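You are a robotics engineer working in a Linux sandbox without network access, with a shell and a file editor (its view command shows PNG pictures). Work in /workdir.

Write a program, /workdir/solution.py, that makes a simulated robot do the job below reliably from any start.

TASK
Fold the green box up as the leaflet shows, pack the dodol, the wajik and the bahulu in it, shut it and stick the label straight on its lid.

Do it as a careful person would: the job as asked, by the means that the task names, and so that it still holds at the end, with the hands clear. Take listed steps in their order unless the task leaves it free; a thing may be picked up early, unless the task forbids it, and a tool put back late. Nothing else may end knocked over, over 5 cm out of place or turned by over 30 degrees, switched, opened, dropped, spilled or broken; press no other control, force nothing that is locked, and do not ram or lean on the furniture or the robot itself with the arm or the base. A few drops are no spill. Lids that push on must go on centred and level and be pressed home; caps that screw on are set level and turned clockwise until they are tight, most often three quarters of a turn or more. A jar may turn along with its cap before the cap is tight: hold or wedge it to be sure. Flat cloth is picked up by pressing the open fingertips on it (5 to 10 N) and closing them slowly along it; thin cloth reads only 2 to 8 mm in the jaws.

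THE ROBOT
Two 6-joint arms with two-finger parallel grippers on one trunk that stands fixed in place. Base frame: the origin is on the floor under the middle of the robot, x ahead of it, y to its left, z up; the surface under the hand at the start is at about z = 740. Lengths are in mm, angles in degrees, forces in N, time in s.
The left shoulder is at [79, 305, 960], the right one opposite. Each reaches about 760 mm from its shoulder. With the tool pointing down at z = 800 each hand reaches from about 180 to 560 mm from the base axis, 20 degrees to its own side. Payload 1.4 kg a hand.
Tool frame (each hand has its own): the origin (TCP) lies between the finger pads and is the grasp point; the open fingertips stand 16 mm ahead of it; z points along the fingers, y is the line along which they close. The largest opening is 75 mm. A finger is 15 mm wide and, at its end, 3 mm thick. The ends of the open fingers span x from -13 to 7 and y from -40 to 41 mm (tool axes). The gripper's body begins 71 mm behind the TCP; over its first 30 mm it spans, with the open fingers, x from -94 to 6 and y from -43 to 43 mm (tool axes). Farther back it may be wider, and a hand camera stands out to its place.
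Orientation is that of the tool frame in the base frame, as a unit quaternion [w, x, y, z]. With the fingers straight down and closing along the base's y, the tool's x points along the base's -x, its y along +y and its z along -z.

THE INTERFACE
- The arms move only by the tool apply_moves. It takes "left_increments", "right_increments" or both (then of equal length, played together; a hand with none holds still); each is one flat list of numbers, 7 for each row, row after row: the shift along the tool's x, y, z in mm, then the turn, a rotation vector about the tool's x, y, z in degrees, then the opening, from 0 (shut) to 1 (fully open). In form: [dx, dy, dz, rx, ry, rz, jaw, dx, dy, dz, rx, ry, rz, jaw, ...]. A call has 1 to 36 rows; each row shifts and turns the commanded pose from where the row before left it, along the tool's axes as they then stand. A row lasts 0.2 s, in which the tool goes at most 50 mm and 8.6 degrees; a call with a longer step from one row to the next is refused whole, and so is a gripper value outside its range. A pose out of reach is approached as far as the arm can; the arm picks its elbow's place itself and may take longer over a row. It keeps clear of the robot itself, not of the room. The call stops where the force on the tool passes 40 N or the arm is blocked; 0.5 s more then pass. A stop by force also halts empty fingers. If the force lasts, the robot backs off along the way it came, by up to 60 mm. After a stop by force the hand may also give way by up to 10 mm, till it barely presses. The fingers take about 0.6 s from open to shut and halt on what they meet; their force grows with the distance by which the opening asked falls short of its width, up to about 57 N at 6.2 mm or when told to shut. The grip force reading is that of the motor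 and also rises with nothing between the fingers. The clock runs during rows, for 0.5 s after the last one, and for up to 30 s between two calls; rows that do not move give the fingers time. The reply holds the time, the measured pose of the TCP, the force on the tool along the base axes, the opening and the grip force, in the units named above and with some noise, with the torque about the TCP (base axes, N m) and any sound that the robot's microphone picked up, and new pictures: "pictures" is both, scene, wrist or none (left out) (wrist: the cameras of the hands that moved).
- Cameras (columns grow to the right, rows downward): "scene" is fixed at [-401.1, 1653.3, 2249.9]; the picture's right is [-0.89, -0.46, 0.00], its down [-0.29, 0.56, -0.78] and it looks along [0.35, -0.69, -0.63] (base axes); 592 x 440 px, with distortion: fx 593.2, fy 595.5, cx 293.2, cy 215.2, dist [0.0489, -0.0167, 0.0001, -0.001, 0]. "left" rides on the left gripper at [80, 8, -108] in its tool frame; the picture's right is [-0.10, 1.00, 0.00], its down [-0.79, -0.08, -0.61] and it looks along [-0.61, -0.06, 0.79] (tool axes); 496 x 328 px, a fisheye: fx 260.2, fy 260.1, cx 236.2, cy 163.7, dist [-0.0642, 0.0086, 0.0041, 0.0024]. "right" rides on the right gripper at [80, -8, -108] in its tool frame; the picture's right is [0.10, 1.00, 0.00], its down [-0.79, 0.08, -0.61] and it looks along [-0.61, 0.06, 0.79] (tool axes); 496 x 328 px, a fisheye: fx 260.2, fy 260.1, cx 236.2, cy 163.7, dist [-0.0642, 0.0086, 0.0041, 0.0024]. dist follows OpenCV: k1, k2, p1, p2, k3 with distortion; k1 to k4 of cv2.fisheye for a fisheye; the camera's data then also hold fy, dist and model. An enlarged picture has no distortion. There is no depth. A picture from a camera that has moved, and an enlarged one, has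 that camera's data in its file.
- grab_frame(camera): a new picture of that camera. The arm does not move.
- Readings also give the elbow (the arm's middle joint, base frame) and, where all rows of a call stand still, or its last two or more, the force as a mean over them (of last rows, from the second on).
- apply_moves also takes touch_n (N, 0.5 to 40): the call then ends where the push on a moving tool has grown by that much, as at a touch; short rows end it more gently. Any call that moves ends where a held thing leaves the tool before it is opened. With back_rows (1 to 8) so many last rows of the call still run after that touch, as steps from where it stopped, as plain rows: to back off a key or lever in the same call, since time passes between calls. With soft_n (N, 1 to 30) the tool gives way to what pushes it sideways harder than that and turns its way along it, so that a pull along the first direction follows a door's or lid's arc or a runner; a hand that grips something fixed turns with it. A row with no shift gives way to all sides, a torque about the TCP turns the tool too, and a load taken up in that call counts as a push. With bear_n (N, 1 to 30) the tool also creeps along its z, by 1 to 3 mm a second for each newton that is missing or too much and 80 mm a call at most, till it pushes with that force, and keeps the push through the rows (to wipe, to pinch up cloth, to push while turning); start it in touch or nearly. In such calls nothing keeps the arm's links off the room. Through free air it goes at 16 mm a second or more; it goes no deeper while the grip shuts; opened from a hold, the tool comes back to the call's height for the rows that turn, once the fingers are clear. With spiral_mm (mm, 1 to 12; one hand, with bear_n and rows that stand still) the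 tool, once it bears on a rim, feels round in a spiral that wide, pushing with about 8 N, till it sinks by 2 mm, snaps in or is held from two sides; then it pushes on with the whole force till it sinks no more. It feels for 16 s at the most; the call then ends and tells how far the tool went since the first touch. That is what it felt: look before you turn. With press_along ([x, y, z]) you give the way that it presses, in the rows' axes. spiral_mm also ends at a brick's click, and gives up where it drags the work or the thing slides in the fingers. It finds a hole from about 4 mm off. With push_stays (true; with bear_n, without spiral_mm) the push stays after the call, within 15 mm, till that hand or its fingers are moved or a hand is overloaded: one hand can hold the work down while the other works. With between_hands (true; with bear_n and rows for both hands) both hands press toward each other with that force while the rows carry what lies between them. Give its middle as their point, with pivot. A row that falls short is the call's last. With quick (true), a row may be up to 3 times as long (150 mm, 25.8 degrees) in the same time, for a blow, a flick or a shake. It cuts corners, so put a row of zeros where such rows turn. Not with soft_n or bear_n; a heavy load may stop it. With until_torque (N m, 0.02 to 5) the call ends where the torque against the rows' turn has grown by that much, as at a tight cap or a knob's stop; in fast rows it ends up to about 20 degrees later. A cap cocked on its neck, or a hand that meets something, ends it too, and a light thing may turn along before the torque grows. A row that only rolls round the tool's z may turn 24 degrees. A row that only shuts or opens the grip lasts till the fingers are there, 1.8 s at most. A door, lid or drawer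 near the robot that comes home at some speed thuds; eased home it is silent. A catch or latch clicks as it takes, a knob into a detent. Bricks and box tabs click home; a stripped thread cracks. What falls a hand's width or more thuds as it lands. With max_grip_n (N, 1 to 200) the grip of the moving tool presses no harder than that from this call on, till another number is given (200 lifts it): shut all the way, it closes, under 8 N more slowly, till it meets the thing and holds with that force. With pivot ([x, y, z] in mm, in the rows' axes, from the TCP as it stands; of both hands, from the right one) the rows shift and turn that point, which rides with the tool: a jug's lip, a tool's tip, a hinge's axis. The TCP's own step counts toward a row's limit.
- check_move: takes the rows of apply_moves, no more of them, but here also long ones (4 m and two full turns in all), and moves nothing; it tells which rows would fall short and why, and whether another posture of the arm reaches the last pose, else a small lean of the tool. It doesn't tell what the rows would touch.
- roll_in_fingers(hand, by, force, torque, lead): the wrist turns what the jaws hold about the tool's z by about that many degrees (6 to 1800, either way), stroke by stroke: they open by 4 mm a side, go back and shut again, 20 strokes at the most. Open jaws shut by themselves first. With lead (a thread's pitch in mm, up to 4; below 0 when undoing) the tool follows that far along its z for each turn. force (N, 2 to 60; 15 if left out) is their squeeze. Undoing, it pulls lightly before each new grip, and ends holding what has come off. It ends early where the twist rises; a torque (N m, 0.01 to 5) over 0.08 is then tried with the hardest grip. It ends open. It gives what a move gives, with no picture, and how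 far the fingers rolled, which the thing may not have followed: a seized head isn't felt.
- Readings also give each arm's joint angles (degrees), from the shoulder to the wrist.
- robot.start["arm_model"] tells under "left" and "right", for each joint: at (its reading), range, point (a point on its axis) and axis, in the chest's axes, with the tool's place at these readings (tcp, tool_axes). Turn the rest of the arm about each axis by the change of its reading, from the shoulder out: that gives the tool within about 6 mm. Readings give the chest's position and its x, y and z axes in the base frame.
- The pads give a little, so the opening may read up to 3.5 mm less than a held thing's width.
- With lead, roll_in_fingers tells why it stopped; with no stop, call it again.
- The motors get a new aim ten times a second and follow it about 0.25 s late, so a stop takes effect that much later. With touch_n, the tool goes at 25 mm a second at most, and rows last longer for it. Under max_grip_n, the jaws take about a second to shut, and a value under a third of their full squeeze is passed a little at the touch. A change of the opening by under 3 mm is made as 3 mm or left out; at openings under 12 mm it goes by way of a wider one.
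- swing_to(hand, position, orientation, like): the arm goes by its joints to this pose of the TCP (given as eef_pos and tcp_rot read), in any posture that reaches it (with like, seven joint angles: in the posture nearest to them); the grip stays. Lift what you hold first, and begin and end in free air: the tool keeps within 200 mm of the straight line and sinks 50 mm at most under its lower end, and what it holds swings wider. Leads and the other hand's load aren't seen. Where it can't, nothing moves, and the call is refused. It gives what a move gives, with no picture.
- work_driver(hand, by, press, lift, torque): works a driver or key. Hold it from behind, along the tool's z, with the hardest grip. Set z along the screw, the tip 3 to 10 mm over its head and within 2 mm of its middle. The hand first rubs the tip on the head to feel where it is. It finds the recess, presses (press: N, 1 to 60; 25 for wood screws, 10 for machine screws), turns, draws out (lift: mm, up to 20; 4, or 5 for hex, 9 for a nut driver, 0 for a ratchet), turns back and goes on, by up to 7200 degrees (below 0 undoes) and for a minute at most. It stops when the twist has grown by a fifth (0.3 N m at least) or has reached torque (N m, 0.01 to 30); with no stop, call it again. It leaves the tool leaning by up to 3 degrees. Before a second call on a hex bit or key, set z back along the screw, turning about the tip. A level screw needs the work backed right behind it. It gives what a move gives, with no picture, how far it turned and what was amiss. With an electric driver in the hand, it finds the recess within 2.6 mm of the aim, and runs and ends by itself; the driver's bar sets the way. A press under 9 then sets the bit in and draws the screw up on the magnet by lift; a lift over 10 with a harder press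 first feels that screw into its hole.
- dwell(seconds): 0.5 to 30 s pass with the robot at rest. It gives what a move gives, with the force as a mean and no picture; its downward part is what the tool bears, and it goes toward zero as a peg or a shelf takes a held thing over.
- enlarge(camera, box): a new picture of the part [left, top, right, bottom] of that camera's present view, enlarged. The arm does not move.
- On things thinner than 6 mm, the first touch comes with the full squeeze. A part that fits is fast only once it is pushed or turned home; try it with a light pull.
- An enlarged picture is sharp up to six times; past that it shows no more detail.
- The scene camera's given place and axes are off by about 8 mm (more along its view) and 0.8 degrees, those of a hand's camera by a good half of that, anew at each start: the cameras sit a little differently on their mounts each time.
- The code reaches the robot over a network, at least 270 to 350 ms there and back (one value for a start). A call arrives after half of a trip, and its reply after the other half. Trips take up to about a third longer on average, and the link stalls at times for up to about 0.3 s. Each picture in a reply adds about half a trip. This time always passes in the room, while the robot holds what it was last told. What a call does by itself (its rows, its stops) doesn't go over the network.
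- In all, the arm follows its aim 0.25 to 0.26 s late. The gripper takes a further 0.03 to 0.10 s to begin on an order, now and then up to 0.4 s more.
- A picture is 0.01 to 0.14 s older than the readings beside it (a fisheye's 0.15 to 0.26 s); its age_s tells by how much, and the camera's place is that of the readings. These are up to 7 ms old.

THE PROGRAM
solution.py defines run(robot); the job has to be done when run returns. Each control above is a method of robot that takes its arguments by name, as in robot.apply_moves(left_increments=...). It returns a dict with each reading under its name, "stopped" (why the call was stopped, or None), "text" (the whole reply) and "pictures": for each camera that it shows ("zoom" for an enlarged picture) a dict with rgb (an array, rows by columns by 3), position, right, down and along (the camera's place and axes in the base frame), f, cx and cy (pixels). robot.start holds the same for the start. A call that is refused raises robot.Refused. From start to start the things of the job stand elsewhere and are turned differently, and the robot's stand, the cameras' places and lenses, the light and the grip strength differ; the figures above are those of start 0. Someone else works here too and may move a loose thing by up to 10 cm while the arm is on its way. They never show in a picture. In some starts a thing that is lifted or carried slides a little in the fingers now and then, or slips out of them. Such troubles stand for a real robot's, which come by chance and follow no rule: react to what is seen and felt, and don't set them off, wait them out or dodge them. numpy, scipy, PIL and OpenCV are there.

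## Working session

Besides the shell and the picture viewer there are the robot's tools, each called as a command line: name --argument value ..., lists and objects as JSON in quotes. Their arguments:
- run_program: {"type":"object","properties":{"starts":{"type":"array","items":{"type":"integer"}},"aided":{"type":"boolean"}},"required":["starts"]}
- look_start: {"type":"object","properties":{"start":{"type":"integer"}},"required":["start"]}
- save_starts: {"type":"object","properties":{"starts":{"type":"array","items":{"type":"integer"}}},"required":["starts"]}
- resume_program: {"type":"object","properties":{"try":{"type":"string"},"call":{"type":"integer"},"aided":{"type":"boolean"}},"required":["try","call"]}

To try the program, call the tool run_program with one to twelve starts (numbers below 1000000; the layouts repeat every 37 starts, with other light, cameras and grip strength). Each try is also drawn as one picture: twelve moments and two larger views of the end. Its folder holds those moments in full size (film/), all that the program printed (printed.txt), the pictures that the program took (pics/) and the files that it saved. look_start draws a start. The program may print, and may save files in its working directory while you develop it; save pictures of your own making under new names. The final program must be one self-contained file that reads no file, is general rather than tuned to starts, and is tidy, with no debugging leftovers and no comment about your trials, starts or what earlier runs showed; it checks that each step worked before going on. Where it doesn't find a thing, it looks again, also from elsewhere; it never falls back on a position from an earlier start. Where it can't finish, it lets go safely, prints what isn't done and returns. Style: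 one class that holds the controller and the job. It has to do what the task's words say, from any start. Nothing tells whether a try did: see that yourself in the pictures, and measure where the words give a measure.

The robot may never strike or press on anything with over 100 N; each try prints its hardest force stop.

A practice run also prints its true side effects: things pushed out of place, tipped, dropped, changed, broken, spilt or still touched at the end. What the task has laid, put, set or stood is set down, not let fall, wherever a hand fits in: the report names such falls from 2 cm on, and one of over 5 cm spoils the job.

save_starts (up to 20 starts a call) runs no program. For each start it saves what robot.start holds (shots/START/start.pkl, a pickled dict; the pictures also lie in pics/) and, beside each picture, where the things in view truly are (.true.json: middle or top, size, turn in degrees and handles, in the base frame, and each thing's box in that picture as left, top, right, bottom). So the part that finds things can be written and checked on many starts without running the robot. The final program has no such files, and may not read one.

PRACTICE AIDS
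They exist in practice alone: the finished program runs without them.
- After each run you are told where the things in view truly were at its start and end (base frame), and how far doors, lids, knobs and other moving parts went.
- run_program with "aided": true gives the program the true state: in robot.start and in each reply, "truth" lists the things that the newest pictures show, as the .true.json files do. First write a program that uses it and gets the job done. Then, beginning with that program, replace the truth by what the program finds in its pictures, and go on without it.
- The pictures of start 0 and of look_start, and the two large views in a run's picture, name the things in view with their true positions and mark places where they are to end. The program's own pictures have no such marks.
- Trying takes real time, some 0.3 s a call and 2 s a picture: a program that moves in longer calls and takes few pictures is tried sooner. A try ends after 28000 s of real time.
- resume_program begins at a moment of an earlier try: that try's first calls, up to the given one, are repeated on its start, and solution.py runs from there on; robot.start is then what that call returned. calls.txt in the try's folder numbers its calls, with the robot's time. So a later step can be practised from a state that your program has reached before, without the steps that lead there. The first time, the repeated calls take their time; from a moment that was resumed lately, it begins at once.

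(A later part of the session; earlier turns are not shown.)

```bash
cd /workdir && cat src/20_vision.py
```

```text
    # ---------------------------------------------------------------- the box's shape

    def build_blank(self):
        """The panels, and points along their cut edges and creases."""
        table = dict(MIDDLE_PANELS)
        for h in HANDS:
            for name, (parent, crease, outline) in SIDE_PANELS.items():
                table[f"{h} {name}"] = (f"{h} {parent}" if parent in SIDE_PANELS else parent, -SIDE[h] * X, crease,
                                        (np.array(outline) * (-SIDE[h], 1))[::-SIDE[h]])
        floor = np.array([(-1, -1), (1, -1), (1, 1), (-1, 1)]) * (FLOOR_X, FLOOR_Y)
        self.panels = {"floor": SimpleNamespace(parent=None, outline=floor, line=["floor"])}
        for name, (parent, way, crease, outline) in table.items():
            self.panels[name] = SimpleNamespace(
                parent=parent, way=way, hinge=way * crease + Z * HALF_CARD, axis=np.cross(way, Z),
                outline=np.array(outline, float), line=self.panels[parent].line + [name])
        names = list(self.panels)
        lines = [("floor", "floor", (np.array(SLOT) * (sx, sy))[::sx * sy]) for sx in (1, -1) for sy in (1, -1)]
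        for name, panel in self.panels.items():
            hull = cv2.convexHull(panel.outline.astype(np.float32))[:, 0]
            panel.normals = unit(np.roll(hull, -1, 0) - hull) @ [[0, -1], [1, 0]]
            panel.limits = dot(panel.normals, hull)
            panel.length = norm(panel.outline[0] - panel.outline[-1])
            if panel.parent:
                lines += [(name, name, panel.outline[[-1, 0]]), (panel.parent, name, panel.outline[[0, -1]])]
            if panel.parent and name not in ("back", "lid"):
                lines.append((name, "floor", panel.outline))
        rows = []
        for name, crease, line in lines:
            points, ways = dotted(line, 5.0)
            for point, way in zip(points, ways):
                inside = [p for p in self.panels.values() if p.parent == name and crease == "floor"
                          and abs(point @ p.way[:2] - p.hinge @ p.way) < 2.5]
                if not inside or name == "floor":
                    rows.append((*point, way[1], -way[0], names.index(name), names.index(crease)))
        rows = np.array(rows)
        self.edges = SimpleNamespace(points=np.c_[rows[:, :2], np.full(len(rows), HALF_CARD)],
                                     normals=np.c_[rows[:, 2:4], np.zeros(len(rows))],
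                                     panel=rows[:, 4].astype(int), crease=rows[:, 5].astype(int))
        self.moved_by = np.array([[other in panel.line[1:] for other in names] for panel in self.panels.values()])

    def folded(self, angles=None):
        """Each panel's motion from the flat blank to its place at these crease angles."""
        angles = {**self.angles, **(angles or {})}
        poses = {"floor": np.eye(4)}
        for name, panel in list(self.panels.items())[1:]:
            poses[name] = poses[panel.parent] @ swing(panel.hinge, panel.axis, angles[name])
        return poses

    @property
    def box(self):
        return planar(*self.box_places[-1])

    def hidden(self, eye, points, poses, balls):
        """Which points (box frame) the box itself or an arm hides from the eye."""
        sights = points - eye
        length = norm(sights)
        out = np.zeros(len(points), bool)
        for panel, place in zip(self.panels.values(), poses):
            start, ways = carry(inv(place), eye), sights @ place[:3, :3]
            t = (HALF_CARD - start[2]) / np.where(abs(ways[:, 2]) < 1e-6, 1e-6, ways[:, 2])
            hits = start[:2] + ways[:, :2] * t[:, None]
            out |= (t > 0) & ((1 - t) * length > 1.5) & (hits @ panel.normals.T < panel.limits + 0.5).all(1)
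        centres, radii = balls[0] - eye, balls[1]
        far = norm(centres)
        along = (sights / length[:, None]) @ centres.T
        near = far ** 2 - along ** 2 < (radii + 1.5 + 0.02 * far) ** 2
        return out | (near & (along > 0) & (along < length[:, None] + radii) & (far > 40)).any(1)

    def edge_points(self, eye, angles):
        """The edges of the faces that are turned toward the eye, in the box frame."""
        poses = np.array(list(self.folded(angles).values()))
        e, own = self.edges, poses[self.edges.panel]
        middle = (own[:, :3, :3] @ e.points[..., None])[..., 0] + own[:, :3, 3]
        outward, up = (own[:, :3, :3] @ e.normals[..., None])[..., 0], own[:, :3, 2]
        facing = dot(unit(eye - middle), up)
        fold = np.array([{**self.angles, **angles}[name] for name in self.panels])[e.crease]
        side = np.sign(facing)
        mitre = np.clip(-side * np.tan(np.radians(fold) / 2), -2, 0.6)
        points = middle + HALF_CARD * (up * side[:, None] + outward * mitre[:, None])
        usable = (abs(facing) > 0.15) & ((e.crease == 0) | (fold > 25))
        return points, outward, up, usable, poses

    # ---------------------------------------------------------------- seeing the box

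    def shoot(self, h):
        """A new view of a hand's camera. The things that it shows are noted."""
        self.reply = {**self.reply, **self.robot.grab_frame(camera=h)}
        view = self.prepare(h, self.reply["pictures"][h])
        view.found = {} if self.arms[h].white is None else self.notice(view)
        return view

    def prepare(self, h, camera):
        """A picture with what the fitting needs: where the arms are in it, and the part that they leave free."""
        rgb = cv2.GaussianBlur(camera["rgb"].astype(np.float32), (0, 0), 0.6)
        view = SimpleNamespace(hand=h, camera=camera, rgb=rgb, green=rgb[..., 1] - rgb[..., 0], light=rgb.mean(2),
                               q=self.joints(h), free=np.ones(rgb.shape[:2], np.uint8))
        view.balls = carry(inv(self.eye(view)), np.vstack([self.true_balls(k, self.joints(k), self.width(k)) for k in HANDS]))
        for centre, radius, pixel in zip(view.balls, np.tile(self.radii, 2), project(camera, view.balls)):
            if norm(centre) > 40 and centre[2] > 0:
                size = camera["f"] * np.arcsin(min(0.99, (radius + 3) / norm(centre))) + 3
                cv2.circle(view.free, tuple(pixel.astype(int)), int(size), 0, -1)
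        return view

    def eye(self, view, learnt=None):
        """The true pose of the camera that took a view."""
        a = self.arms[view.hand]
        learnt = a.learnt if learnt is None else learnt
        return self.true_pose(a, view.q, learnt) @ a.mount @ motion(learnt[12:18])

    def find_edges(self, view, eye, angles, reach):
        """Looks across each visible edge of the model for the edge in the picture."""
        points, outward, up, usable, poses = self.edge_points(eye[:3, 3], angles)
        local = inv(eye)
        pixels = project(view.camera, carry(local, points))
        height, width = view.light.shape
        usable &= (abs(pixels - (width / 2, height / 2)) < (width / 2 - 4, height / 2 - 4)).all(1)
        usable &= unit(carry(local, points))[:, 2] > 0.55
        index = np.flatnonzero(usable)
        index = index[~self.hidden(eye[:3, 3], points[index], poses, (carry(eye, view.balls), np.tile(self.radii, 2)))]
        points, outward, pixels = points[index], outward[index], pixels[index]
        across = unit(project(view.camera, carry(local, points + np.cross(up[index], outward))) - pixels)[:, ::-1] * (1, -1)
        across *= np.sign(dot(project(view.camera, carry(local, points + outward)) - pixels, across))[:, None]
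        offsets = np.arange(-reach - 3.5, reach + 3.6, 0.5)
        line = pixels[:, None] + across[:, None] * offsets[:, None]
        green, light = sample(view.green, line), sample(view.light, line)
        inside, beyond = green[:, :-10], green[:, 10:]
        is_green = inside > 0.17 * light[:, :-10] + 3
        colour = (green[:, 3:-7] - green[:, 7:-3]) / np.maximum(inside, 8)
        shade = abs(light[:, 3:-7] - light[:, 7:-3]) / (light[:, :-10] + light[:, 10:] + 10) * 2
        on_green = (beyond > 0.17 * light[:, 10:] + 3) & (np.minimum(green[:, 7:-3], green[:, 8:-2]) > 0.15 * light[:, 7:-3])
        found, strength = peak(is_green * np.where(on_green, np.minimum(shade * 1.5, shade * 0.3 + 0.2), colour),
                               offsets[5:-5], reach)
        return SimpleNamespace(index=index, points=points, across=across, target=pixels + across * found[:, None],
                               off=found, strength=strength, poses=poses)

    def fit_box(self, view, eye, guess, spread, reaches):
        """Fits the camera's pose (box frame) and the creases to a view.

        spread: how far the box (shift, yaw) and the camera (turn, shift) may be off.
        """
        names, free = list(self.panels), self.unsure
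        columns = [names.index(name) for name in free]
        prior = np.r_[spread[0], spread[0], spread[1], [spread[2]] * 3, [spread[3]] * 3, list(free.values())] ** -2.0
        x, start = np.zeros(len(prior)), eye

        def state():
            return (inv(planar(*x[:3], 0)) @ start @ motion(x[3:9]),
                    {name: guess.get(name, self.angles[name]) + d for name, d in zip(free, x[9:])})

        for reach in reaches:
            eye, angles = state()
            e = self.find_edges(view, eye, angles, reach)
            good = e.strength > 0.14
            index, points, across, off = e.index[good], e.points[good], e.across[good], e.off[good]
            local = carry(inv(eye), points)
            slope = np.stack([dot(project(view.camera, local + d * 0.1) - project(view.camera, local), across) * 10
                              for d in np.eye(3)], -1)
            in_box = slope @ eye[:3, :3].T
            parts = [in_box[:, :2], np.radians(np.cross(points, in_box)[:, 2:]),
                     -np.radians(np.cross(local, slope)), -slope]
            for name, column in zip(free, columns):
                panel, place = self.panels[name], e.poses[column]
                parts.append((np.radians(np.cross(points - carry(place, panel.hinge), in_box) @ (place[:3, :3] @ panel.axis))
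                              * self.moved_by[self.edges.panel[index], column])[:, None])
            jacobian, change = np.hstack(parts), np.zeros(len(x))
            trust = np.clip(e.strength[good] / 0.5, 0.25, 1) ** 2 * np.where(self.edges.crease[index] > 0, 0.3, 1)
            for scale in (reach, reach / 2, reach / 3, reach / 4, reach / 4):
                weight = trust / (1 + ((off - jacobian @ change) / scale) ** 2) ** 2 / max(1, reach / 2) ** 2
                normal, pull = jacobian.T @ (jacobian * weight[:, None]), jacobian.T @ (weight * off)
                change = np.linalg.solve(normal + np.diag(prior), pull - prior * x)
            x = x + change
        eye, angles = state()
        normal, pull = normal[3:, 3:], pull[3:] - normal[3:] @ change
        creases = np.linalg.inv(normal[6:, 6:] + np.diag(prior[9:]))
        hit = np.zeros(len(e.index), bool)
        hit[good] = abs(off - jacobian @ change) < 1.3
        doubt = np.diag(np.linalg.inv(jacobian.T @ (jacobian * weight[:, None]) + np.diag(prior))) ** 0.5
        return SimpleNamespace(
            eye=eye, angles=angles, moved=x[:3], doubt=dict(zip(free, doubt[9:])), place_doubt=doubt[:3],
            hits=hit.sum(), share=hit.mean() if len(hit) else 0.0, score=hit.sum() - 0.7 * (~hit).sum(), edges=e, hit=hit,
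            seen={name: hit[(self.edges.panel[e.index] == k) & (self.edges.crease[e.index] == 0)] for k, name in enumerate(names)},
            normal=normal[:6, :6] - normal[:6, 6:] @ creases @ normal[6:, :6],
            pull=pull[:6] - normal[:6, 6:] @ creases @ (pull[6:] - prior[9:] * x[9:]))

    def scan(self, view, fit, name):
        """Tries a crease at all its angles, and fits the box anew with the best one."""
        def score(angle):
            e = self.find_edges(view, fit.eye, {**fit.angles, name: angle}, 3)
            return (1.7 * (e.strength > 0.14) * np.exp(-(e.off / 2.2) ** 2) - 0.7).sum()

        best = max(range(-75 if name == "lid" else -45, 115, 3), key=score)
        new = self.fit_box(view, fit.eye, {**fit.angles, name: best}, (3, 1, 0.5, 2), (4, 3, 2, 2))
        return new if new.score > fit.score + 8 and new.seen[name].sum() > max(9, 0.6 * len(new.seen[name])) else fit

    # ---------------------------------------------------------------- learning the arms

    def fit_mount(self, view):
        """Finds how the camera sits on the open hand, from the fingers' outline."""
        h = view.hand
        a = self.arms[h]
        points, ways = (np.vstack(v) * (1, SIDE[h], 1) for v in zip(*(dotted(np.array(line, float), 2.5)
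                                                                     for line in GRIPPER_OUTLINE)))
        image = view.rgb[..., 1]
        dark = np.median(image[-38:-13, 170:330])
        x, prior = np.zeros(6), ARM_SPREAD[12:18] ** -2.0

        def pixels(x, ahead=0.0):
            return project(view.camera, carry(inv(a.mount @ motion(x)), points + ways * ahead))

        for reach in (24, 18, 12, 8, 4, 2, 2):
            here = pixels(x)
            across = unit(pixels(x, 0.2) - here)[:, ::-1] * (SIDE[h], -SIDE[h])
            offsets = np.arange(-reach - 4, reach + 4.1, 0.5)
            line = sample(image, here[:, None] + across[:, None] * offsets[:, None])
            off, strength = peak((line[:, 8:-4] - line[:, 4:-8]) * (line[:, :-12] < dark * 1.6)
                                 * (line[:, 12:] > 1.35 * line[:, :-12]), offsets[6:-6], reach)
            jacobian = np.stack([dot(pixels(x + d * 0.01) - here, across) * 100 for d in np.eye(6)], -1)
            change = np.zeros(6)
            for scale in (reach, reach / 2, reach / 4, reach / 4):
                weight = (strength > 12) / (1 + ((off - jacobian @ change) / scale) ** 2) ** 2 / max(1, reach / 2) ** 2
                normal = jacobian.T @ (jacobian * weight[:, None]) + np.diag(prior)
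                change = np.linalg.solve(normal, jacobian.T @ (weight * off) - prior * x)
            x = x + change
        if (weight > 0.5).mean() < 0.55:
            return False
        a.mean[12:18] = a.learnt[12:18] = x
        a.weight[12:18, 12:18] = np.linalg.inv(np.linalg.inv(normal) + np.diag([0.05] * 3 + [0.3] * 3) ** 2)
        return True

    def look_errors(self, looks):
        """How far the model is off at some looks of one hand, its slopes, and the unknowns that these belong to."""
        h, size = looks[0].hand, len(ARM_MEAN)
        many = SimpleNamespace(hand=h, **{k: np.array([getattr(look, k) for look in looks])
                                          for k in ("q", "eye", "place")})
        places = np.array(self.box_places)[many.place]

        def error(d):
            return six(inv(planar(*(places + d[size:]).T) @ many.eye) @ self.eye(many, self.arms[h].learnt + d[:size]))

        off = error(np.zeros(size + 3))
        slopes = np.stack([(error(d * 0.01) - off) * 100 for d in np.eye(size + 3)], -1)
        return off, slopes, [np.r_[np.arange(size) + HANDS.index(h) * size, 2 * size + 3 * k + np.arange(3)]
                             for k in many.place]

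    def remember(self, view, fit):
        """Keeps what a fit tells about the camera's pose over the box, and learns from it."""
        soften = np.linalg.inv(np.eye(6) + fit.normal * LOOK_NOISE ** 2)
        look = SimpleNamespace(hand=view.hand, q=view.q, eye=fit.eye, place=len(self.box_places) - 1,
                               normal=soften @ fit.normal, pull=soften @ fit.pull)
        if self.looks and not self.touched:
            off, slope, index = (v[0] for v in self.look_errors([look]))
            noise = np.linalg.inv(look.normal + 1e-4 * np.eye(6))
            off = off - noise @ look.pull
            self.touched = off @ np.linalg.solve(slope @ self.doubt[np.ix_(index, index)] @ slope.T + noise, off) > 60
        if self.touched:
            place = self.eye(view) @ inv(fit.eye)
            self.box_places.append(np.r_[place[:2, 3], heading(place)])
            look.place, self.touched = look.place + 1, False
        self.looks.append(look)
        self.adjust()

    def adjust(self, rounds=2):
        """Finds the arms' errors and the box's places that agree best with all the looks."""
        size = len(ARM_MEAN)
        for _ in range(rounds):
            normal = np.diag(np.r_[np.zeros(2 * size), np.full(3 * len(self.box_places), 1e-3)])
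            pull = np.zeros(len(normal))
            for i, (h, a) in enumerate(self.arms.items()):
                own = np.arange(size) + i * size
                normal[np.ix_(own, own)] += a.weight
                pull[own] -= a.weight @ (a.learnt - a.mean)
                looks = [look for look in self.looks if look.hand == h]
                for look, off, slope, index in zip(looks, *self.look_errors(looks)) if looks else ():
                    force = look.pull - look.normal @ off
                    look.misfit = force @ np.linalg.solve(look.normal + 1e-3 * np.eye(6), force)
                    trust = 1 / (1 + look.misfit / 40) if len(looks) > 4 else 1
                    normal[np.ix_(index, index)] += trust * slope.T @ look.normal @ slope
                    pull[index] += trust * slope.T @ force
            change = np.linalg.solve(normal, pull)
            for i, a in enumerate(self.arms.values()):
                a.learnt = a.learnt + change[i * size:(i + 1) * size]
            self.box_places = list(self.box_places + change[2 * size:].reshape(-1, 3))
        self.doubt = np.linalg.inv(normal)
        for a in self.arms.values():
            a.goal = self.true_pose(a, a.q, a.learnt)

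    def look(self, h, view=None, guesses=({},)):
        """Looks at the box and updates its place and its creases. Returns the fit if the box was seen."""
        view, fits = view or self.shoot(h), []
        known = sum(look.hand == h for look in self.looks) > 4
        fine, wide = (6, 4, 3, 2, 2), (20, 16, 12, 8, 5, 3, 2, 2)

        def starts():
            if known:
                yield self.box, (3, 1, 0.5, 2), fine if len(guesses) == 1 else wide[2:]
            if self.box_places:
                yield self.box, (15, 4, 0.7, 3) if known else (20, 5, 4, 20), wide
            if not any(fit.share > 0.6 for fit in fits):
                for place in self.spot_box(view):
                    yield place, (20, 6, 0.7, 3) if known else (25, 6, 4, 20), wide

        for place, spread, reaches in starts():
            fits += [self.fit_box(view, inv(place) @ self.eye(view), guess, spread, reaches) for guess in guesses]
            if self.box_places and max(fit.share for fit in fits) > 0.7:
                break
        fit = max(fits, key=lambda fit: fit.score, default=None)
        for name, doubt in self.unsure.items() if fit and known else ():
            if doubt > 2 and "top" not in name and fit.seen[name].sum() < 0.5 * len(fit.seen[name]) - 2:
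                fit = self.scan(view, fit, name)
        if fit is None or fit.hits < 50 or fit.share < 0.45:
            return None
        for name, doubt in fit.doubt.items():
            self.angles[name], self.unsure[name] = fit.angles[name], min(self.unsure[name], max(1.5 * doubt, 1.0))
        self.remember(view, fit)
        return fit

    def vantages(self, h, target, far=(190, 290), count=500, tilt=32, high=0.27):
        """Free poses in which a hand's camera looks down on a point, and how far the arm has to go for each."""
        a = self.arms[h]
        turns = (spin(self.random.uniform(-tilt, tilt, (count, 3)) * (1, 1, 0), 1.0)
                 @ spin(Z, self.random.uniform(-180, 180, count)) @ spin(Y, 180))
        goals = placed(turns, target, carry(a.mount, unit((0, -high, 1)) * self.random.uniform(*far, (count, 1))))
        q, spare = self.motor_angles(h, goals)
        goals, q = goals[spare > 5], q[spare > 5]
        body = self.body(h, q, OPEN)
        good = np.minimum(self.room(body), self.gap(body[:, 1], self.box_slabs())) > 14
        good &= goals[:, 2, 3] > TABLE + 45
        return goals[good], norm((q[good] - a.q) * (2, 2, 1.5, 1, 1, 0.7))

    def in_sight(self, h, goal, points, poses):
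        """Which points (box frame) the camera of an open hand would see from a pose."""
        eye = inv(self.box) @ goal @ self.arms[h].mount
        local = carry(inv(eye), points)
        seen = (abs(project(self.robot.start["pictures"][h], local) - (248, 150)) < (230, 140)).all(1) & (local[:, 2] > 0)
        hand = self.hand_balls(h, inv(self.box) @ goal, OPEN), self.radii[:len(self.hand)]
        seen[seen] = ~self.hidden(eye[:3, 3], points[seen], poses, hand)
        return seen

    def insight(self, h, goal, names):
        """How well a hand's camera would see, from a pose, the worst of some creases and the box as a whole."""
        eye = inv(self.box) @ goal @ self.arms[h].mount
        points, outward, up, usable, poses = self.edge_points(eye[:3, 3], {})
        usable[usable] = self.in_sight(h, goal, points[usable], poses)
        ways = points - eye[:3, 3]
        across = unit(np.cross(np.cross(up, outward), ways)) / norm(ways)[:, None]
        seen = [usable.sum() / 130]
        for name in names:
            k, panel = list(self.panels).index(name), self.panels[name]
            moves = np.cross(poses[k, :3, :3] @ panel.axis, points - carry(poses[k], panel.hinge))
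            seen.append(norm(dot(moves, across) * usable * self.moved_by[self.edges.panel, k]) / 0.6)
        return min(*seen, 1.2)

    def inspect(self, h, after, disturbed=()):
        """Finds out how the creases stand that a step should have brought to these angles."""
        after = {name: angle for name, angle in after.items() if name in self.panels}
        before = {name: self.angles[name] for name in after}
        guesses = [{name: before[name] + (after[name] - before[name]) * t for name in after} for t in (1, 0, 0.55, 1.25)]
        self.angles.update(after)
        self.unsure.update({name: max(self.unsure[name], 2.5) for name in self.unsure if abs(self.angles[name]) > 8})
        names = [name for name in after if "top" not in name]
        self.unsure.update({**dict.fromkeys(disturbed, 7.0), **dict.fromkeys(after, 3.0), **dict.fromkeys(names, 12.0)})
        middle = np.mean([carry(self.folded()[name], [*self.panels[name].outline.mean(0), 0]) for name in ["floor", *names]], 0)
        for attempt in range(6):
            hand = h if attempt % 3 < 2 else OTHER[h]
            if attempt or self.insight(hand, self.arms[hand].goal, names) < 0.7:
                goals, far = self.vantages(hand, carry(self.box, middle))
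                near = np.argsort(far + (far < 35 * bool(attempt)) * 500)[:30]
                if not len(near):
                    continue
                best = max(near, key=lambda k: self.insight(hand, goals[k], names) - far[k] / 400 + self.random.uniform(0, 0.1))
                with suppress(Snag):
                    self.reach(hand, goals[best], OPEN)
            fit = self.look(hand, guesses=guesses if after else ({},))
            if fit and all(fit.doubt[name] < 4 + 5 * ("inner" in name) and fit.seen[name].sum() >= 0.4 * len(fit.seen[name]) for name in names):
                return True
            self.unsure.update(dict.fromkeys(names, 12.0))
        return False

    def calibrate(self, h, count):
        """Looks at the flat blank from postures that differ widely. Returns the views."""
        a, n, views = self.arms[h], 3000, []
        tips = np.c_[self.random.uniform(220, 470, n), self.box[1, 3] + self.random.uniform(-240, 240, n),
                     TABLE + self.random.uniform(95, 190, n)]
        goals = pose(spin(np.c_[self.random.uniform(-42, 42, (n, 2)), np.zeros(n)], 1.0)
                     @ spin(Z, self.random.uniform(-180, 180, n)) @ spin(Y, 180.0), tips)
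        q, spare = self.motor_angles(h, goals)
        goals, q = goals[spare > 8], q[spare > 8]
        local = carry(inv(goals @ a.mount) @ self.box, self.edges.points[::6])
        pixels = project(self.robot.start["pictures"][h], local)
        good = (((pixels > 10) & (pixels < (485, 230))).all(-1) & (local[..., 2] > 0)).mean(-1) > 0.55
        body = self.body(h, q[good], OPEN)
        good[good] = np.minimum(self.room(body), self.apart(body, self.stance(OTHER[h]))) > 25
        goals, q = goals[good], q[good] * (2, 2, 1.5, 1, 1, 0.5)
        chosen = [norm(q - q.mean(0)).argmax()]
        while len(chosen) < min(count, len(q)):
            chosen.append(norm(q[:, None] - q[chosen]).min(1).argmax())
        while chosen:
            nearest = min(chosen, key=lambda k: norm(q[k] - a.q * (2, 2, 1.5, 1, 1, 0.5)))
            chosen.remove(nearest)
            with suppress(Snag):
                self.travel(h, goals[nearest], OPEN)
                views.append(self.shoot(h))
                self.look(h, views[-1])
        return views

    def spot_box(self, view):
        """Poses at which the box, as it is folded, covers the green of a view."""
        red, green, blue = np.moveaxis(view.rgb, -1, 0)
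        evidence = np.where((green > 1.25 * red + 4) & (green > 1.08 * blue + 3), 1.0, -1.0) * view.free
        grid = np.stack(choices(np.arange(-225, 230, 25.0), np.arange(-105, 280, 25.0), [HALF_CARD]), -1)
        points = np.vstack([carry(fold, grid[(grid[:, :2] @ panel.normals.T < panel.limits).all(1)])
                            for panel, fold in zip(self.panels.values(), self.folded().values())])
        known = len(self.looks) > 8
        middle, spread = (self.box_places[-1], np.array([130, 130, 35])) if known else ((380, 0, 0), np.array([250, 330, 180]))
        places = middle + spread * self.random.uniform(-1, 1, (3000 if known else 9000, 3))
        for size in (24, 16, 10, 6, 4):
            local = carry(inv(self.eye(view)) @ planar(*places.T), points)
            pixels = project(view.camera, local).astype(np.float32)
            scores = (cv2.remap(evidence, pixels[..., 0], pixels[..., 1], cv2.INTER_NEAREST) * (local[..., 2] > 0)).sum(1)
            best = []
            while len(best) < 4 and scores.max() > 15:
                best.append(places[scores.argmax()])
                scores[norm(wrap((places - best[-1]) * (0.25, 0.25, 1))) < 18] = 0
            if not best:
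                return []
            places = np.vstack([best, np.repeat(best, 250, 0) + self.random.normal(0, size, (250 * len(best), 3)) * (1, 1, 0.4)])
        return [planar(*place) for place in best]
```

```bash
cd /workdir && cat src/25_things.py src/30_plan.py
```

```text
    # ---------------------------------------------------------------- seeing the other things

    def footprints(self, view, mask, heights):
        """For each whole blob of a mask: the rectangle (pose, sides) of a block between two heights, and the blob."""
        eye, whole = self.eye(view), cv2.erode(view.free, np.ones((5, 5), np.uint8), borderValue=0)
        for blob in cv2.findContours(mask.astype(np.uint8), cv2.RETR_EXTERNAL, cv2.CHAIN_APPROX_NONE)[0]:
            ways = rays(view.camera, blob[:, 0]) @ eye[:3, :3].T
            if len(blob) < 50 or ways[:, 2].max() > -0.12 or whole[blob[:, 0, 1], blob[:, 0, 0]].mean() < 0.95:
                continue
            cuts = [cv2.convexHull(np.float32(eye[:2, 3] + ways[:, :2] / ways[:, 2:] * (TABLE + z - eye[2, 3]))) for z in heights]
            area, cut = cv2.intersectConvexConvex(*cuts) if len(cuts) > 1 else (999, cuts[0])
            if area > 500:
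                middle, sides, yaw = cv2.minAreaRect(cut)
                yield planar(*middle, yaw + 90 * (sides[0] > sides[1])), np.sort(sides), cv2.convexHull(blob)

    def wrappers(self, view):
        """For each sweet, the pixels that have the colour of its wrapper."""
        red, green, blue = np.moveaxis(view.rgb / self.arms[view.hand].white, -1, 0)
        warm, hue = (red - blue > 0.26 * red + 0.02) & (red > green), (green - blue) / np.maximum(red - blue, 1e-3)
        return {name: warm & (hue > low) & (hue < high) for name, (low, high) in SWEETS.items()}

    def notice(self, view):
        """Notes the sweets, the feeder and the label that a view shows whole. Returns their poses."""
        red, green, blue = np.moveaxis(view.rgb / self.arms[view.hand].white, -1, 0)
        level, wrappers, found = np.percentile(np.minimum(red, blue), 85), self.wrappers(view), {}
        dark = (green < 0.45 * level) & (green < 1.2 * red + 0.02) & ~np.any(list(wrappers.values()), 0)

        def best(name, mask, heights, size):
            mask = cv2.morphologyEx(np.uint8(mask) * view.free, cv2.MORPH_OPEN, np.ones((2, 2), np.uint8))
            options = []
            for place, sides, blob in self.footprints(view, cv2.morphologyEx(mask, cv2.MORPH_CLOSE, np.ones((7, 7), np.uint8)), heights):
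                far = norm(place[:3, 3] - self.eye(view)[:3, 3])
                off = abs(sides - size).max() / (0.05 * size[1] + 0.012 * far)
                if off < 1 and far < 700 and self.table_edge < place[0, 3] < self.table_edge + 620:
                    options.append((off, far, place, blob))
            if options:
                found[name] = min(options, key=lambda option: option[0])[1:]

        for name, mask in wrappers.items():
            best(name, mask, (0, SWEET[2]), SWEET[:2])
        best("feeder", dark, (0, FEEDER[2]), FEEDER[:2])
        if "feeder" in found:
            far, feeder, blob = found["feeder"]
            inside = cv2.fillConvexPoly(np.zeros_like(view.free), blob, 1) * (green > 0.55 * level)
            inside = cv2.morphologyEx(cv2.morphologyEx(inside, cv2.MORPH_CLOSE, np.ones((3, 3), np.uint8)),
                                      cv2.MORPH_OPEN, np.ones((7, 7), np.uint8))
            for place, sides, _ in self.footprints(view, inside, FEEDER[2:]):
                turns = np.round(heading(pose(aimed(Z, (inv(place) @ feeder)[:3, 3]))) / 90)
                wide, long = sides[::-1] if turns % 2 == 0 else sides
                if abs(wide - LABEL[0]) < 5 and 45 < long < LABEL[1] + 6:
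                    found["label"] = far, place @ planar(0, 0, 90 * turns - 90, FEEDER[2]) @ shift(0, (long - LABEL[1]) / 2, 0)
        for name, (far, place, *_) in found.items():
            old_far, old = self.things.get(name, (999, np.eye(4)))
            if far < max(old_far, 330) or name in SWEETS and norm(old[:3, 3] - place[:3, 3]) > 0.04 * far:
                self.note(name, place, far)
        return {name: place for name, (_, place, *_) in found.items()}

    def note(self, name, place, far=999):
        """Keeps a thing's pose, and from how far it was seen. A sweet may be in the box; with no pose it is in the hand."""
        for known in (self.things, self.obstacles, self.packed):
            known.pop(name, None)
        if place is None:
            return
        local = inv(self.box) @ place
        if name in SWEETS and self.angles["left outer"] > 60 and (abs(local[:2, 3]) < (80, 40)).all():
            self.packed[name] = shift(0, 0, 2 * HALF_CARD) @ local
        else:
            self.things[name] = far, place
            self.obstacles[name] = block(place, {"feeder": FEEDER + 4, "label": np.r_[LABEL, 1]}.get(name, SWEET))

    def view_of(self, h, place, size, far):
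        """Takes a hand's camera to where it sees a block whole, as nearly from above as it can."""
        goals, ways = self.vantages(h, place[:3, 3], far, 1500, 42, 0.38)
        corners = carry(inv(self.box) @ place, np.transpose(choices((-0.6, 0, 0.6), (-0.6, 0, 0.6), (0, 1))) * size)
        eyes = goals @ self.arms[h].mount
        ways += 150 * (1 - unit(eyes[:, :3, 3] - place[:3, 3])[:, 2]) + self.random.uniform(0, 40, len(ways))
        for k in np.argsort(ways)[:60]:
            if self.in_sight(h, goals[k], corners, list(self.folded().values())).mean() > 0.95 - 0.3 * (size[0] > 150):
                with suppress(Snag):
                    self.reach(h, goals[k], OPEN)
                    return self.shoot(h)
        return None

    def seek(self, name):
        """Looks at a thing from close by. If it isn't there, looks in the box and all over the table."""
        spots = [(x, y) for y in (320, 120, 480, -100) for x in (self.table_edge + 130, self.table_edge + 340)]
        spots, home = [(x, y if name in SWEETS else -y) for x, y in spots], "left" if name in SWEETS else "right"
        for attempt in range(24):
            key = name if name in self.things or name in SWEETS else "feeder"
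            place = self.things.get(key, (0, None))[1]
            if place is not None and attempt % 3 < 2:
                h = home if place[1, 3] * SIDE[home] > -60 else OTHER[home]
                if key == "label":
                    place = place @ shift(0, 42, -FEEDER[2])
                view = self.view_of(h, place, SWEET if name in SWEETS else FEEDER, (210, 290) if name in SWEETS else (270, 350))
            elif name in SWEETS and self.angles["left outer"] > 60 and attempt % 6 in (0, 2):
                view = self.view_of(home, self.box, np.array([160, 80, 0]), (230, 300))
            else:
                spots.append(spots.pop(0))
                view = self.view_of(home, planar(*spots[-1], 0), np.array([200, 200, 0]), (340, 430))
            if view and name in view.found and norm(self.eye(view)[:3, 3] - view.found[name][:3, 3]) < 380:
                self.note(name, view.found[name], 300)
                return view.found[name]
        raise Snag(f"the {name} can't be found")

    def find_table_edge(self, views):
        """The x of the table's near edge: where most views show the plain top ending, on the way to the robot."""
        floor = carry(self.box, np.c_[self.panels["floor"].outline, np.zeros(4)])
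        xs, votes = np.arange(min(floor[:, 0].min(), 330) + 50, 90, -2), 0
        for view in views:
            eye = self.eye(view)
            past_plate = (xs + np.outer((PLATE[0][2] - TABLE, PLATE[1][2] - TABLE), eye[0, 3] - xs) / (eye[2, 3] - TABLE)).min(0)
            local = carry(inv(eye), np.stack(np.meshgrid(xs, np.arange(-400.0, 400, 8), [TABLE]), -1)[:, :, 0])
            pixels = project(view.camera, local).astype(np.float32)
            rgb, free = (cv2.remap(image, pixels[..., 0], pixels[..., 1], cv2.INTER_LINEAR)
                         for image in (view.rgb / self.arms[view.hand].white, view.free))
            free = (free > 0) & (unit(local)[..., 2] > 0.55) & (past_plate > PLATE[1][0] + 18)
            steps = norm(cv2.blur(rgb[:, 3:] - rgb[:, :-3], (1, 3)))
            plain = (free & (rgb.min(-1) > np.maximum(0.8 * rgb.max(-1), 0.4)))[:, :-3] & (steps < 0.07)
            run = np.lib.stride_tricks.sliding_window_view(plain[:, :-4], 10, 1).all(-1)
            coloured = rgb.min(-1) < 0.65 * rgb.max(-1) - 0.03
            votes = votes + (run & (steps[:, 12:-1] > 0.12) & (free & ~coloured)[:, 16:]).sum(0)
        votes = np.convolve(votes, np.ones(5), "same")
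        return xs[13 + votes.argmax()] if votes.max() > 40 else xs[0] - 50

    # ---------------------------------------------------------------- choosing how to do a step

    def step(self, title, run, costs, touch=(), held=False, **phases):
        """A step in the box frame. Its waypoints hold one pose for each of its variants."""
        last = dict(force=np.zeros(3), at=np.zeros(3), angles={})
        for way in sum(phases.values(), []):
            way.update({k: v for k, v in last.items() if way.get(k) is None})
            last = {k: way[k] for k in ("goal", "jaw", "force", "at", "angles")}
        ways = sum(phases.values(), [])
        ways = ways[:1] + [b for a, b in zip(ways, ways[1:]) if b["goal"] is not a["goal"] or b["jaw"] != a["jaw"]]
        s = SimpleNamespace(title=title, run=run, phases=phases, touch=touch, held=held, holders=None, variety=2 + 4 * held,
                            after={}, disturbs=(), needs=(), spots=None, hold=HOLD,
                            goals=np.stack([way["goal"] for way in ways], 1),
                            slabs=[self.slabs(way["angles"]) for way in ways],
                            jaws=np.tile([float(way["jaw"]) for way in ways], (len(costs), 1)),
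                            forces=np.array([way["force"] for way in ways], float),
                            at=np.stack([np.broadcast_to(way["at"], (len(costs), 3)) for way in ways], 1))
        s.gaps = {h: np.min([self.gap(self.hand_balls(h, s.goals[:, k], s.jaws[:, k]), slabs, touch)
                             for k, slabs in enumerate(s.slabs)], 0) for h in HANDS}
        s.costs = {h: costs - np.minimum(s.gaps[h], 8) for h in HANDS}
        return s

    def holders(self, step):
        """The ways in which fingertips, shut or spread, can press the box to the table while a step is done."""
        if step.holders is None:
            spots = [(x, y, 2 * HALF_CARD) for x in (-135, -115, -80, -45, -15, 15, 45, 80, 115, 135) for y in (-40, -18, 18, 40)]
            spots += [(-SIDE[h] * 95, y, WALL + 2 * HALF_CARD) for h in HANDS for y in (-14, 6)
                      if self.flap_angle(h + " inner") > 165 and h + " outer" not in step.touch]
            spots = step.spots or spots
            grips = [(0, tilt, jaw) for tilt in (0, 14, -14, 27, -27) for jaw in (45, 70)] + [(0, 0, 0)]
            grips += [(tilt * sin(way), tilt * cos(way), 0) for tilt in (14, 28) for way in range(0, 360, 45)]
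            spot, roll, grip = choices(range(len(spots)), range(0, 360, 30), range(len(grips)))
            places, tilts, jaws = np.array(spots)[spot], np.array(grips)[grip] * (1, 1, 0), np.array(grips)[grip, 2]
            at = np.c_[-6.3 * np.sign(tilts[:, 1].round()), 2.7 * np.sign(tilts[:, 0].round()), 0 * jaws]
            goals, on_top = placed(spin(Z, roll) @ spin(Y, 180) @ spin(tilts, -1.0), places, at), places[:, 2] > WALL
            span = abs(goals[:, :2, 1]) * jaws[:, None] / 2
            left, right = (86 if any(h + " outer" in slabs for slabs in step.slabs) else 155 for h in HANDS)
            good = np.where(on_top, span[:, 0] < 1, ((places[:, :2] - span > (-left, -47)) & (places[:, :2] + span < (right, 47))).all(1))
            gaps = np.where(good, 99.0, 0)
            slabs = {(name, slab[0].round().tobytes()): slab for s in step.slabs[::2] for name, slab in s.items()}
            for key in list(slabs)[::-1]:
                k = np.flatnonzero(gaps > 2)
                balls = self.hand_balls("left", shift(Z * 12 * on_top[k, None]) @ goals[k], jaws[k])
                gaps[k] = np.minimum(gaps[k], self.gap(balls, {key: slabs[key]}))
            good = gaps > 2
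            costs = norm(tilts) / 5 * (1 + 2 * on_top) + 4 * on_top + abs(places[:, 1]) / 14 - np.minimum(gaps, 8)
            step.holders = SimpleNamespace(
                variety=8, touch=(), goals=np.stack([shift(0, 0, 35) @ goals, goals], 1)[good],
                slabs=[step.slabs[0], slabs], jaws=np.c_[jaws, jaws][good], forces=np.array([0 * Z, -step.hold * Z]),
                at=np.stack([at, at], 1)[good], gaps=dict.fromkeys(HANDS, gaps[good]), costs=dict.fromkeys(HANDS, costs[good]))
        return step.holders

    def variants(self, step, h, place, margin, count, bias=None):
        """Some of the variants of a step that a hand can do with the box at a place, the best first."""
        index = np.flatnonzero(step.gaps[h] > 0)
        for keys in ([0], [len(step.forces) // 2, -1], slice(None)):
            if not len(index):
                return []
            q, spare = self.motor_angles(h, place @ step.goals[index][:, keys])
            good = (spare.min(1) > 2 + margin / 2) & (abs(np.diff(q, axis=1)).max((1, 2), initial=0) < 200)
            index, q, spare = index[good], q[good], spare[good].min(1)
        costs = step.costs[h][index] - np.minimum(spare, 10)
        ranks = costs + self.random.uniform(0, step.variety, len(costs))
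        if bias is not None:
            ranks += bias[index]
        order, found = np.argsort(ranks), []
        for part in np.split(order, range(count, len(order), count))[:4]:
            if len(found) >= count / 2 or not len(part):
                break
            push = self.torques(self.arms[h], q[part], step.forces @ place[:3, :3].T, step.at[index[part]])
            body = self.body(h, q[part], step.jaws[index[part]], push)
            room = self.room(body, step.touch).min(1)
            arm = carry(inv(place), body[:, :, 1, len(self.hand):])
            for k, slabs in enumerate(step.slabs):
                for frame, low, high in slabs.values():
                    room = np.minimum(room, box_distance(carry(inv(frame), arm[:, k]), low, high).min(1) - 42)
            found += [SimpleNamespace(step=step, hand=h, index=index[v], body=body[i], holder=None,
                                      cost=costs[v] - min(room[i], 15)) for i, v in enumerate(part) if room[i] > margin]
        return sorted(found, key=lambda job: job.cost)

    def arrange(self, step, place, margin=0):
        """The best way to do a step with the box at a place, or None. One of the steps that it needs must be possible too."""
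        jobs = []
        for h in HANDS:
            found = self.variants(step, h, place, margin, 12)[:12]
            if found and step.held:
                spots = self.holders(step).goals[:, 1]
                twists = np.array([abs(np.cross(step.goals[job.index, :, :3, 3] - spots[:, None, :3, 3], step.forces)[..., 2]).max(1)
                                   for job in found])
                twists = np.maximum(twists - 4 * step.holders.jaws[:, 0], 0)
                twists = twists / 25 + 199 * (twists > TWIST)
                middle = np.mean([job.body[:, 1, len(self.fingers):len(self.hand)] for job in found], (0, 1, 2))
                away = np.minimum(norm(carry(place @ spots, (-30, 0, -130)) - middle), 260)
                holders = [holder for bias in (twists.min(0) - away / 8, -away / 4)
                           for holder in self.variants(step.holders, OTHER[h], place, margin, 24, bias)[:24]]
                if not holders:
                    continue
                bodies = np.array([holder.body[1] for holder in holders])[:, None]
                for job, twist in zip(found, twists):
                    gaps = self.apart(job.body[::3], bodies).min(1)
                    costs = (np.array([holder.cost + twist[holder.index] for holder in holders])
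                             - np.minimum(gaps, 15) + 199 * (gaps < margin))
                    job.holder, job.cost = holders[costs.argmin()], job.cost + costs.min()
                found = [job for job in found if job.cost < 110 and self.apart(job.body[:, None], job.holder.body).min() > margin]
            jobs += found
        if jobs and step.needs and not any(self.arrange(later, place, margin + 3) for later in step.needs):
            return None
        return min(jobs, key=lambda job: job.cost, default=None)

    def prospects(self, step, places):
        """For many places of the box, the reach that the arms have to spare for a step at best."""
        best = np.full(len(places), -99.0)
        for h in HANDS:
            index = self.random.permutation(np.flatnonzero(step.gaps[h] > 0))[:30]
            k, v = choices(range(len(places)), index)
            spare, count = np.full(len(k), 99.0), len(step.forces)
            for key in (count * 2 // 3, 0, count // 2, count - 1):
                if len(k):
                    goals = places[k] @ step.goals[v, key]
                    trunk = box_distance(carry(goals, self.hand[-8:, :3]), *PLATE).min(-1) - 45
                    spare = np.min([spare, self.motor_angles(h, goals)[1], trunk], 0)
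                    k, v, spare = k[spare > 4], v[spare > 4], spare[spare > 4]
            np.maximum.at(best, k, spare)
        return np.minimum(best, np.max([self.prospects(later, places) for later in step.needs], 0)) if step.needs else best

    # ---------------------------------------------------------------- doing a step

    def begin(self, job):
        """Brings a hand to its step, with a last look at the box from where it is done."""
        h, planned, angles = job.hand, self.box, dict(self.angles)
        self.reach(h, planned @ job.step.goals[job.index, 0], job.step.jaws[job.index, 0], job.body)
        view = self.shoot(h)
        fit = self.look(h, view=view)
        job.place = self.eye(view) @ inv(fit.eye) if fit else self.box
        if (norm(carry(job.place, self.edges.points) - carry(planned, self.edges.points)).max() > 25
                or any(abs(self.angles[name] - angles[name]) > 10 for name in job.step.after)):
            raise Snag("the box is not as it was")
        self.touched, job.slip, job.holding = True, np.eye(4), False

    def hold(self, job):
        """Presses the box to the table with the other hand."""
        holder = job.holder
        above, goal = self.box @ holder.step.goals[holder.index]
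        self.travel(holder.hand, above, holder.step.jaws[holder.index, 0])
        self.move({holder.hand: [shift(0, 0, 7) @ goal, to(goal, force=-3 * Z, at=holder.step.at[holder.index, 1], rows=2),
                                 to(force=-job.step.hold * Z, rows=2)]}, 15)
        job.holding = True

    def play(self, job, phase, **options):
        """Does one phase of a step. The holder pushes back, and a pinching hand keeps the box from turning about it."""
        ways = [dict(way, goal=job.place @ way["goal"][job.index] @ job.slip, force=job.place[:3, :3] @ way["force"],
                     at=np.broadcast_to(way["at"], (len(way["goal"]), 3))[job.index]) for way in job.step.phases[phase]]
        plans = {job.hand: ways}
        if job.holding:
            spot = self.arms[job.holder.hand].goal[:3, 3]
            for way in ways if "pinch" in job.step.phases else ():
                way["twist"] = 0.75 * np.cross(spot - way["goal"][:3, 3], way["force"])[2]
            plans[job.holder.hand] = [to(force=-job.step.hold * Z - row[1][:3] * (0.5, 0.5, 0))
                                      for row in self.expand(job.hand, ways, 14)]
        self.move(plans, 14, **options)

    def bend(self, job):
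        """Plays the phases that bend creases, holding where told, and lets go."""
        for phase, seconds in job.step.holds.items():
            self.play(job, phase)
            if seconds:
                self.settle(job.hand, within=2.5)
                self.wait(seconds)
        self.play(job, "leave")
        self.end(job)

    def end(self, job):
        if job.holding:
            h = job.holder.hand
            self.move({h: [to(force=0 * Z, rows=2), shift(0, 0, 40) @ self.arms[h].goal]})

    def recover(self, snag):
        """Lets go after a step that went wrong and draws both hands back."""
        print("trying again:", snag)
        for h in HANDS:
            a = self.arms[h]
            if a.load:
                continue
            self.move({h: to(force=0 * Z, jaw=max(self.width(h), 30), rows=3)}, max_grip_n=200)
            self.resync(h)
            if a.goal[2, 3] < TABLE + 130:
                ways = [a.goal @ shift(0, 0, -50), shift(0, 0, 45) @ a.goal @ shift(0, 0, -30), shift(0, 0, 60) @ a.goal]
                spare = self.motor_angles(h, np.array(ways))[1]
                if spare.max() > 0:
                    self.move({h: ways[np.argmax(spare > 0)]}, 12)
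        self.touched = True

    # ---------------------------------------------------------------- moving the box

    def box_room(self, places):
        """What the box has to spare from each thing about it and from the table's edge, at these places."""
        poses = np.array(list(self.folded().values()))[self.edges.panel]
        points = (poses[:, :3, :3] @ self.edges.points[..., None])[..., 0] + poses[:, :3, 3]
        points = points[np.unique((points / 24).round(), axis=0, return_index=True)[1]]
        points = points[norm(np.maximum(abs(points[:, :2] - (0, 40)) - (70, 60), 0)) > 0].astype(np.float32)
        gaps = [box_distance(carry((inv(frame) @ places).astype(np.float32), points), *np.float32([low, high])).min(-1) - 12
                for frame, low, high in (*self.obstacles.values(), (np.eye(4), *PLATE))]
        floor = carry(places, np.c_[self.panels["floor"].outline, np.zeros(4)])
        weight = carry(places, points.mean(0))[..., 0]
        return np.stack([*gaps, floor[..., 0].min(-1) - self.table_edge - 5, weight - self.table_edge - 80], -1)

    def slide_map(self):
        """A grid of places for the box, how far it has to slide to each, and each one's predecessor on the way."""
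        middle = np.array([0, 50 * cos(min(self.angles["back"], 90)), 0])
        x, y, yaw = *carry(self.box, middle)[:2], heading(self.box)
        axes = (x + 20 * np.arange(-((x - 200) // 20), 1 + max(540 - x, 0) // 20),
                y + 20 * np.arange(-(max(y + 180, 0) // 20), 1 + max(180 - y, 0) // 20), yaw + 8.0 * np.arange(-16, 17))
        grid = np.stack(choices(*axes), -1)
        places, start = planar(*grid.T) @ shift(-middle), norm(grid - (x, y, yaw)).argmin()
        room = np.vstack([self.box_room(part) for part in np.array_split(places, 12)])
        free = np.flatnonzero((room >= np.minimum(room[start] - 2, 0)).all(1))
        room = room[free].min(1)
        i, j = cKDTree(grid[free] / (20, 20, 8)).query_pairs(1.8, output_type="ndarray").T
        lengths = norm((grid[free[i]] - grid[free[j]]) * (1, 1, 2)) * (1 + np.clip(12 - room[i], 0, 30) / 12)
        far, before = dijkstra(coo_matrix((lengths, (i, j)), (len(free),) * 2), False, np.searchsorted(free, start), True)
        return places[free], far + 3 * np.clip(15 - room, 0, 30), before

    def slide_job(self, grips, way):
        """The best of some grips with which a hand can take the box along a way, or along most of it."""
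        jobs = []
        for job in grips:
            h, grip = job.hand, job.step.goals[job.index, -2]
            q, spare = self.motor_angles(h, np.stack([way, shift(0, 0, 55) @ way]) @ grip)
            body = self.body(h, q[0], 40)
            jumps = abs(np.diff(q[0], axis=0, prepend=q[0, :1])).max(1)
            count = np.cumprod((spare.min(0) > 3) & (jumps < 100) & (self.room(body) > 0)).sum()
            if count > 1:
                jobs.append(SimpleNamespace(**{**vars(job), "body": np.concatenate([job.body, body[:count]]), "way": way[:count]}))
                if count == len(way):
                    break
        return max(jobs, key=lambda job: len(job.way), default=None)

    def shift_for(self, steps):
        """A job that slides the box to where some of these steps can be done, or toward such a place."""
        grips = sorted((job for step in self.handles() for h in HANDS for job in self.variants(step, h, self.box, 0, 30)),
                       key=lambda job: job.cost)
        if not grips:
            return None
        places, far, before = self.slide_map()
        some = np.flatnonzero(np.isfinite(far) & (before >= 0))
        some = some[np.argsort(self.random.exponential(1, len(some)) * (far[some] + 100) ** 2)[:260]]
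        if not len(some):
            return None
        spare = np.array([self.prospects(step, places[some]) for step in steps])
        aims = np.array([next(iter(step.after), step.title) for step in steps])
        worth = sum(np.where(spare[aims == aim].max(0) > 4, 120 + 4 * np.minimum(spare[aims == aim].max(0), 20), 0) for aim in set(aims))
        jobs, tries = [], 0
        for k in np.argsort(far[some] - worth):
            hopeful = [step for step, margin in zip(steps, spare[:, k]) if margin > 4]
            tries += len(hopeful)
            if any(self.arrange(step, places[some[k]], 5) for step in hopeful):
                path = [some[k]]
                while before[path[0]] >= 0:
                    path.insert(0, before[path[0]])
                job = self.slide_job(grips, places[path])
                if job and len(job.way) == len(path):
                    return job
                jobs += [(len(path) - 1.3 * len(job.way), job)] if job else []
            if len(jobs) > 5 or tries > 150:
                break
        return min(jobs, key=lambda pair: pair[0])[1] if jobs else None

    def slide(self, job):
        self.begin(job)
        self.pinch(job)
        grip = job.step.phases["pinch"][-1]["goal"][job.index] @ job.slip
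        self.move({job.hand: [to(place @ grip, force=-1.5 * Z) for place in job.way[1:]] + [to(rows=2)]}, 16)
        job.place = job.way[-1]
        self.box_places.append(np.r_[job.place[:2, 3], heading(job.place)])
        self.adjust()
        self.play(job, "leave")
```

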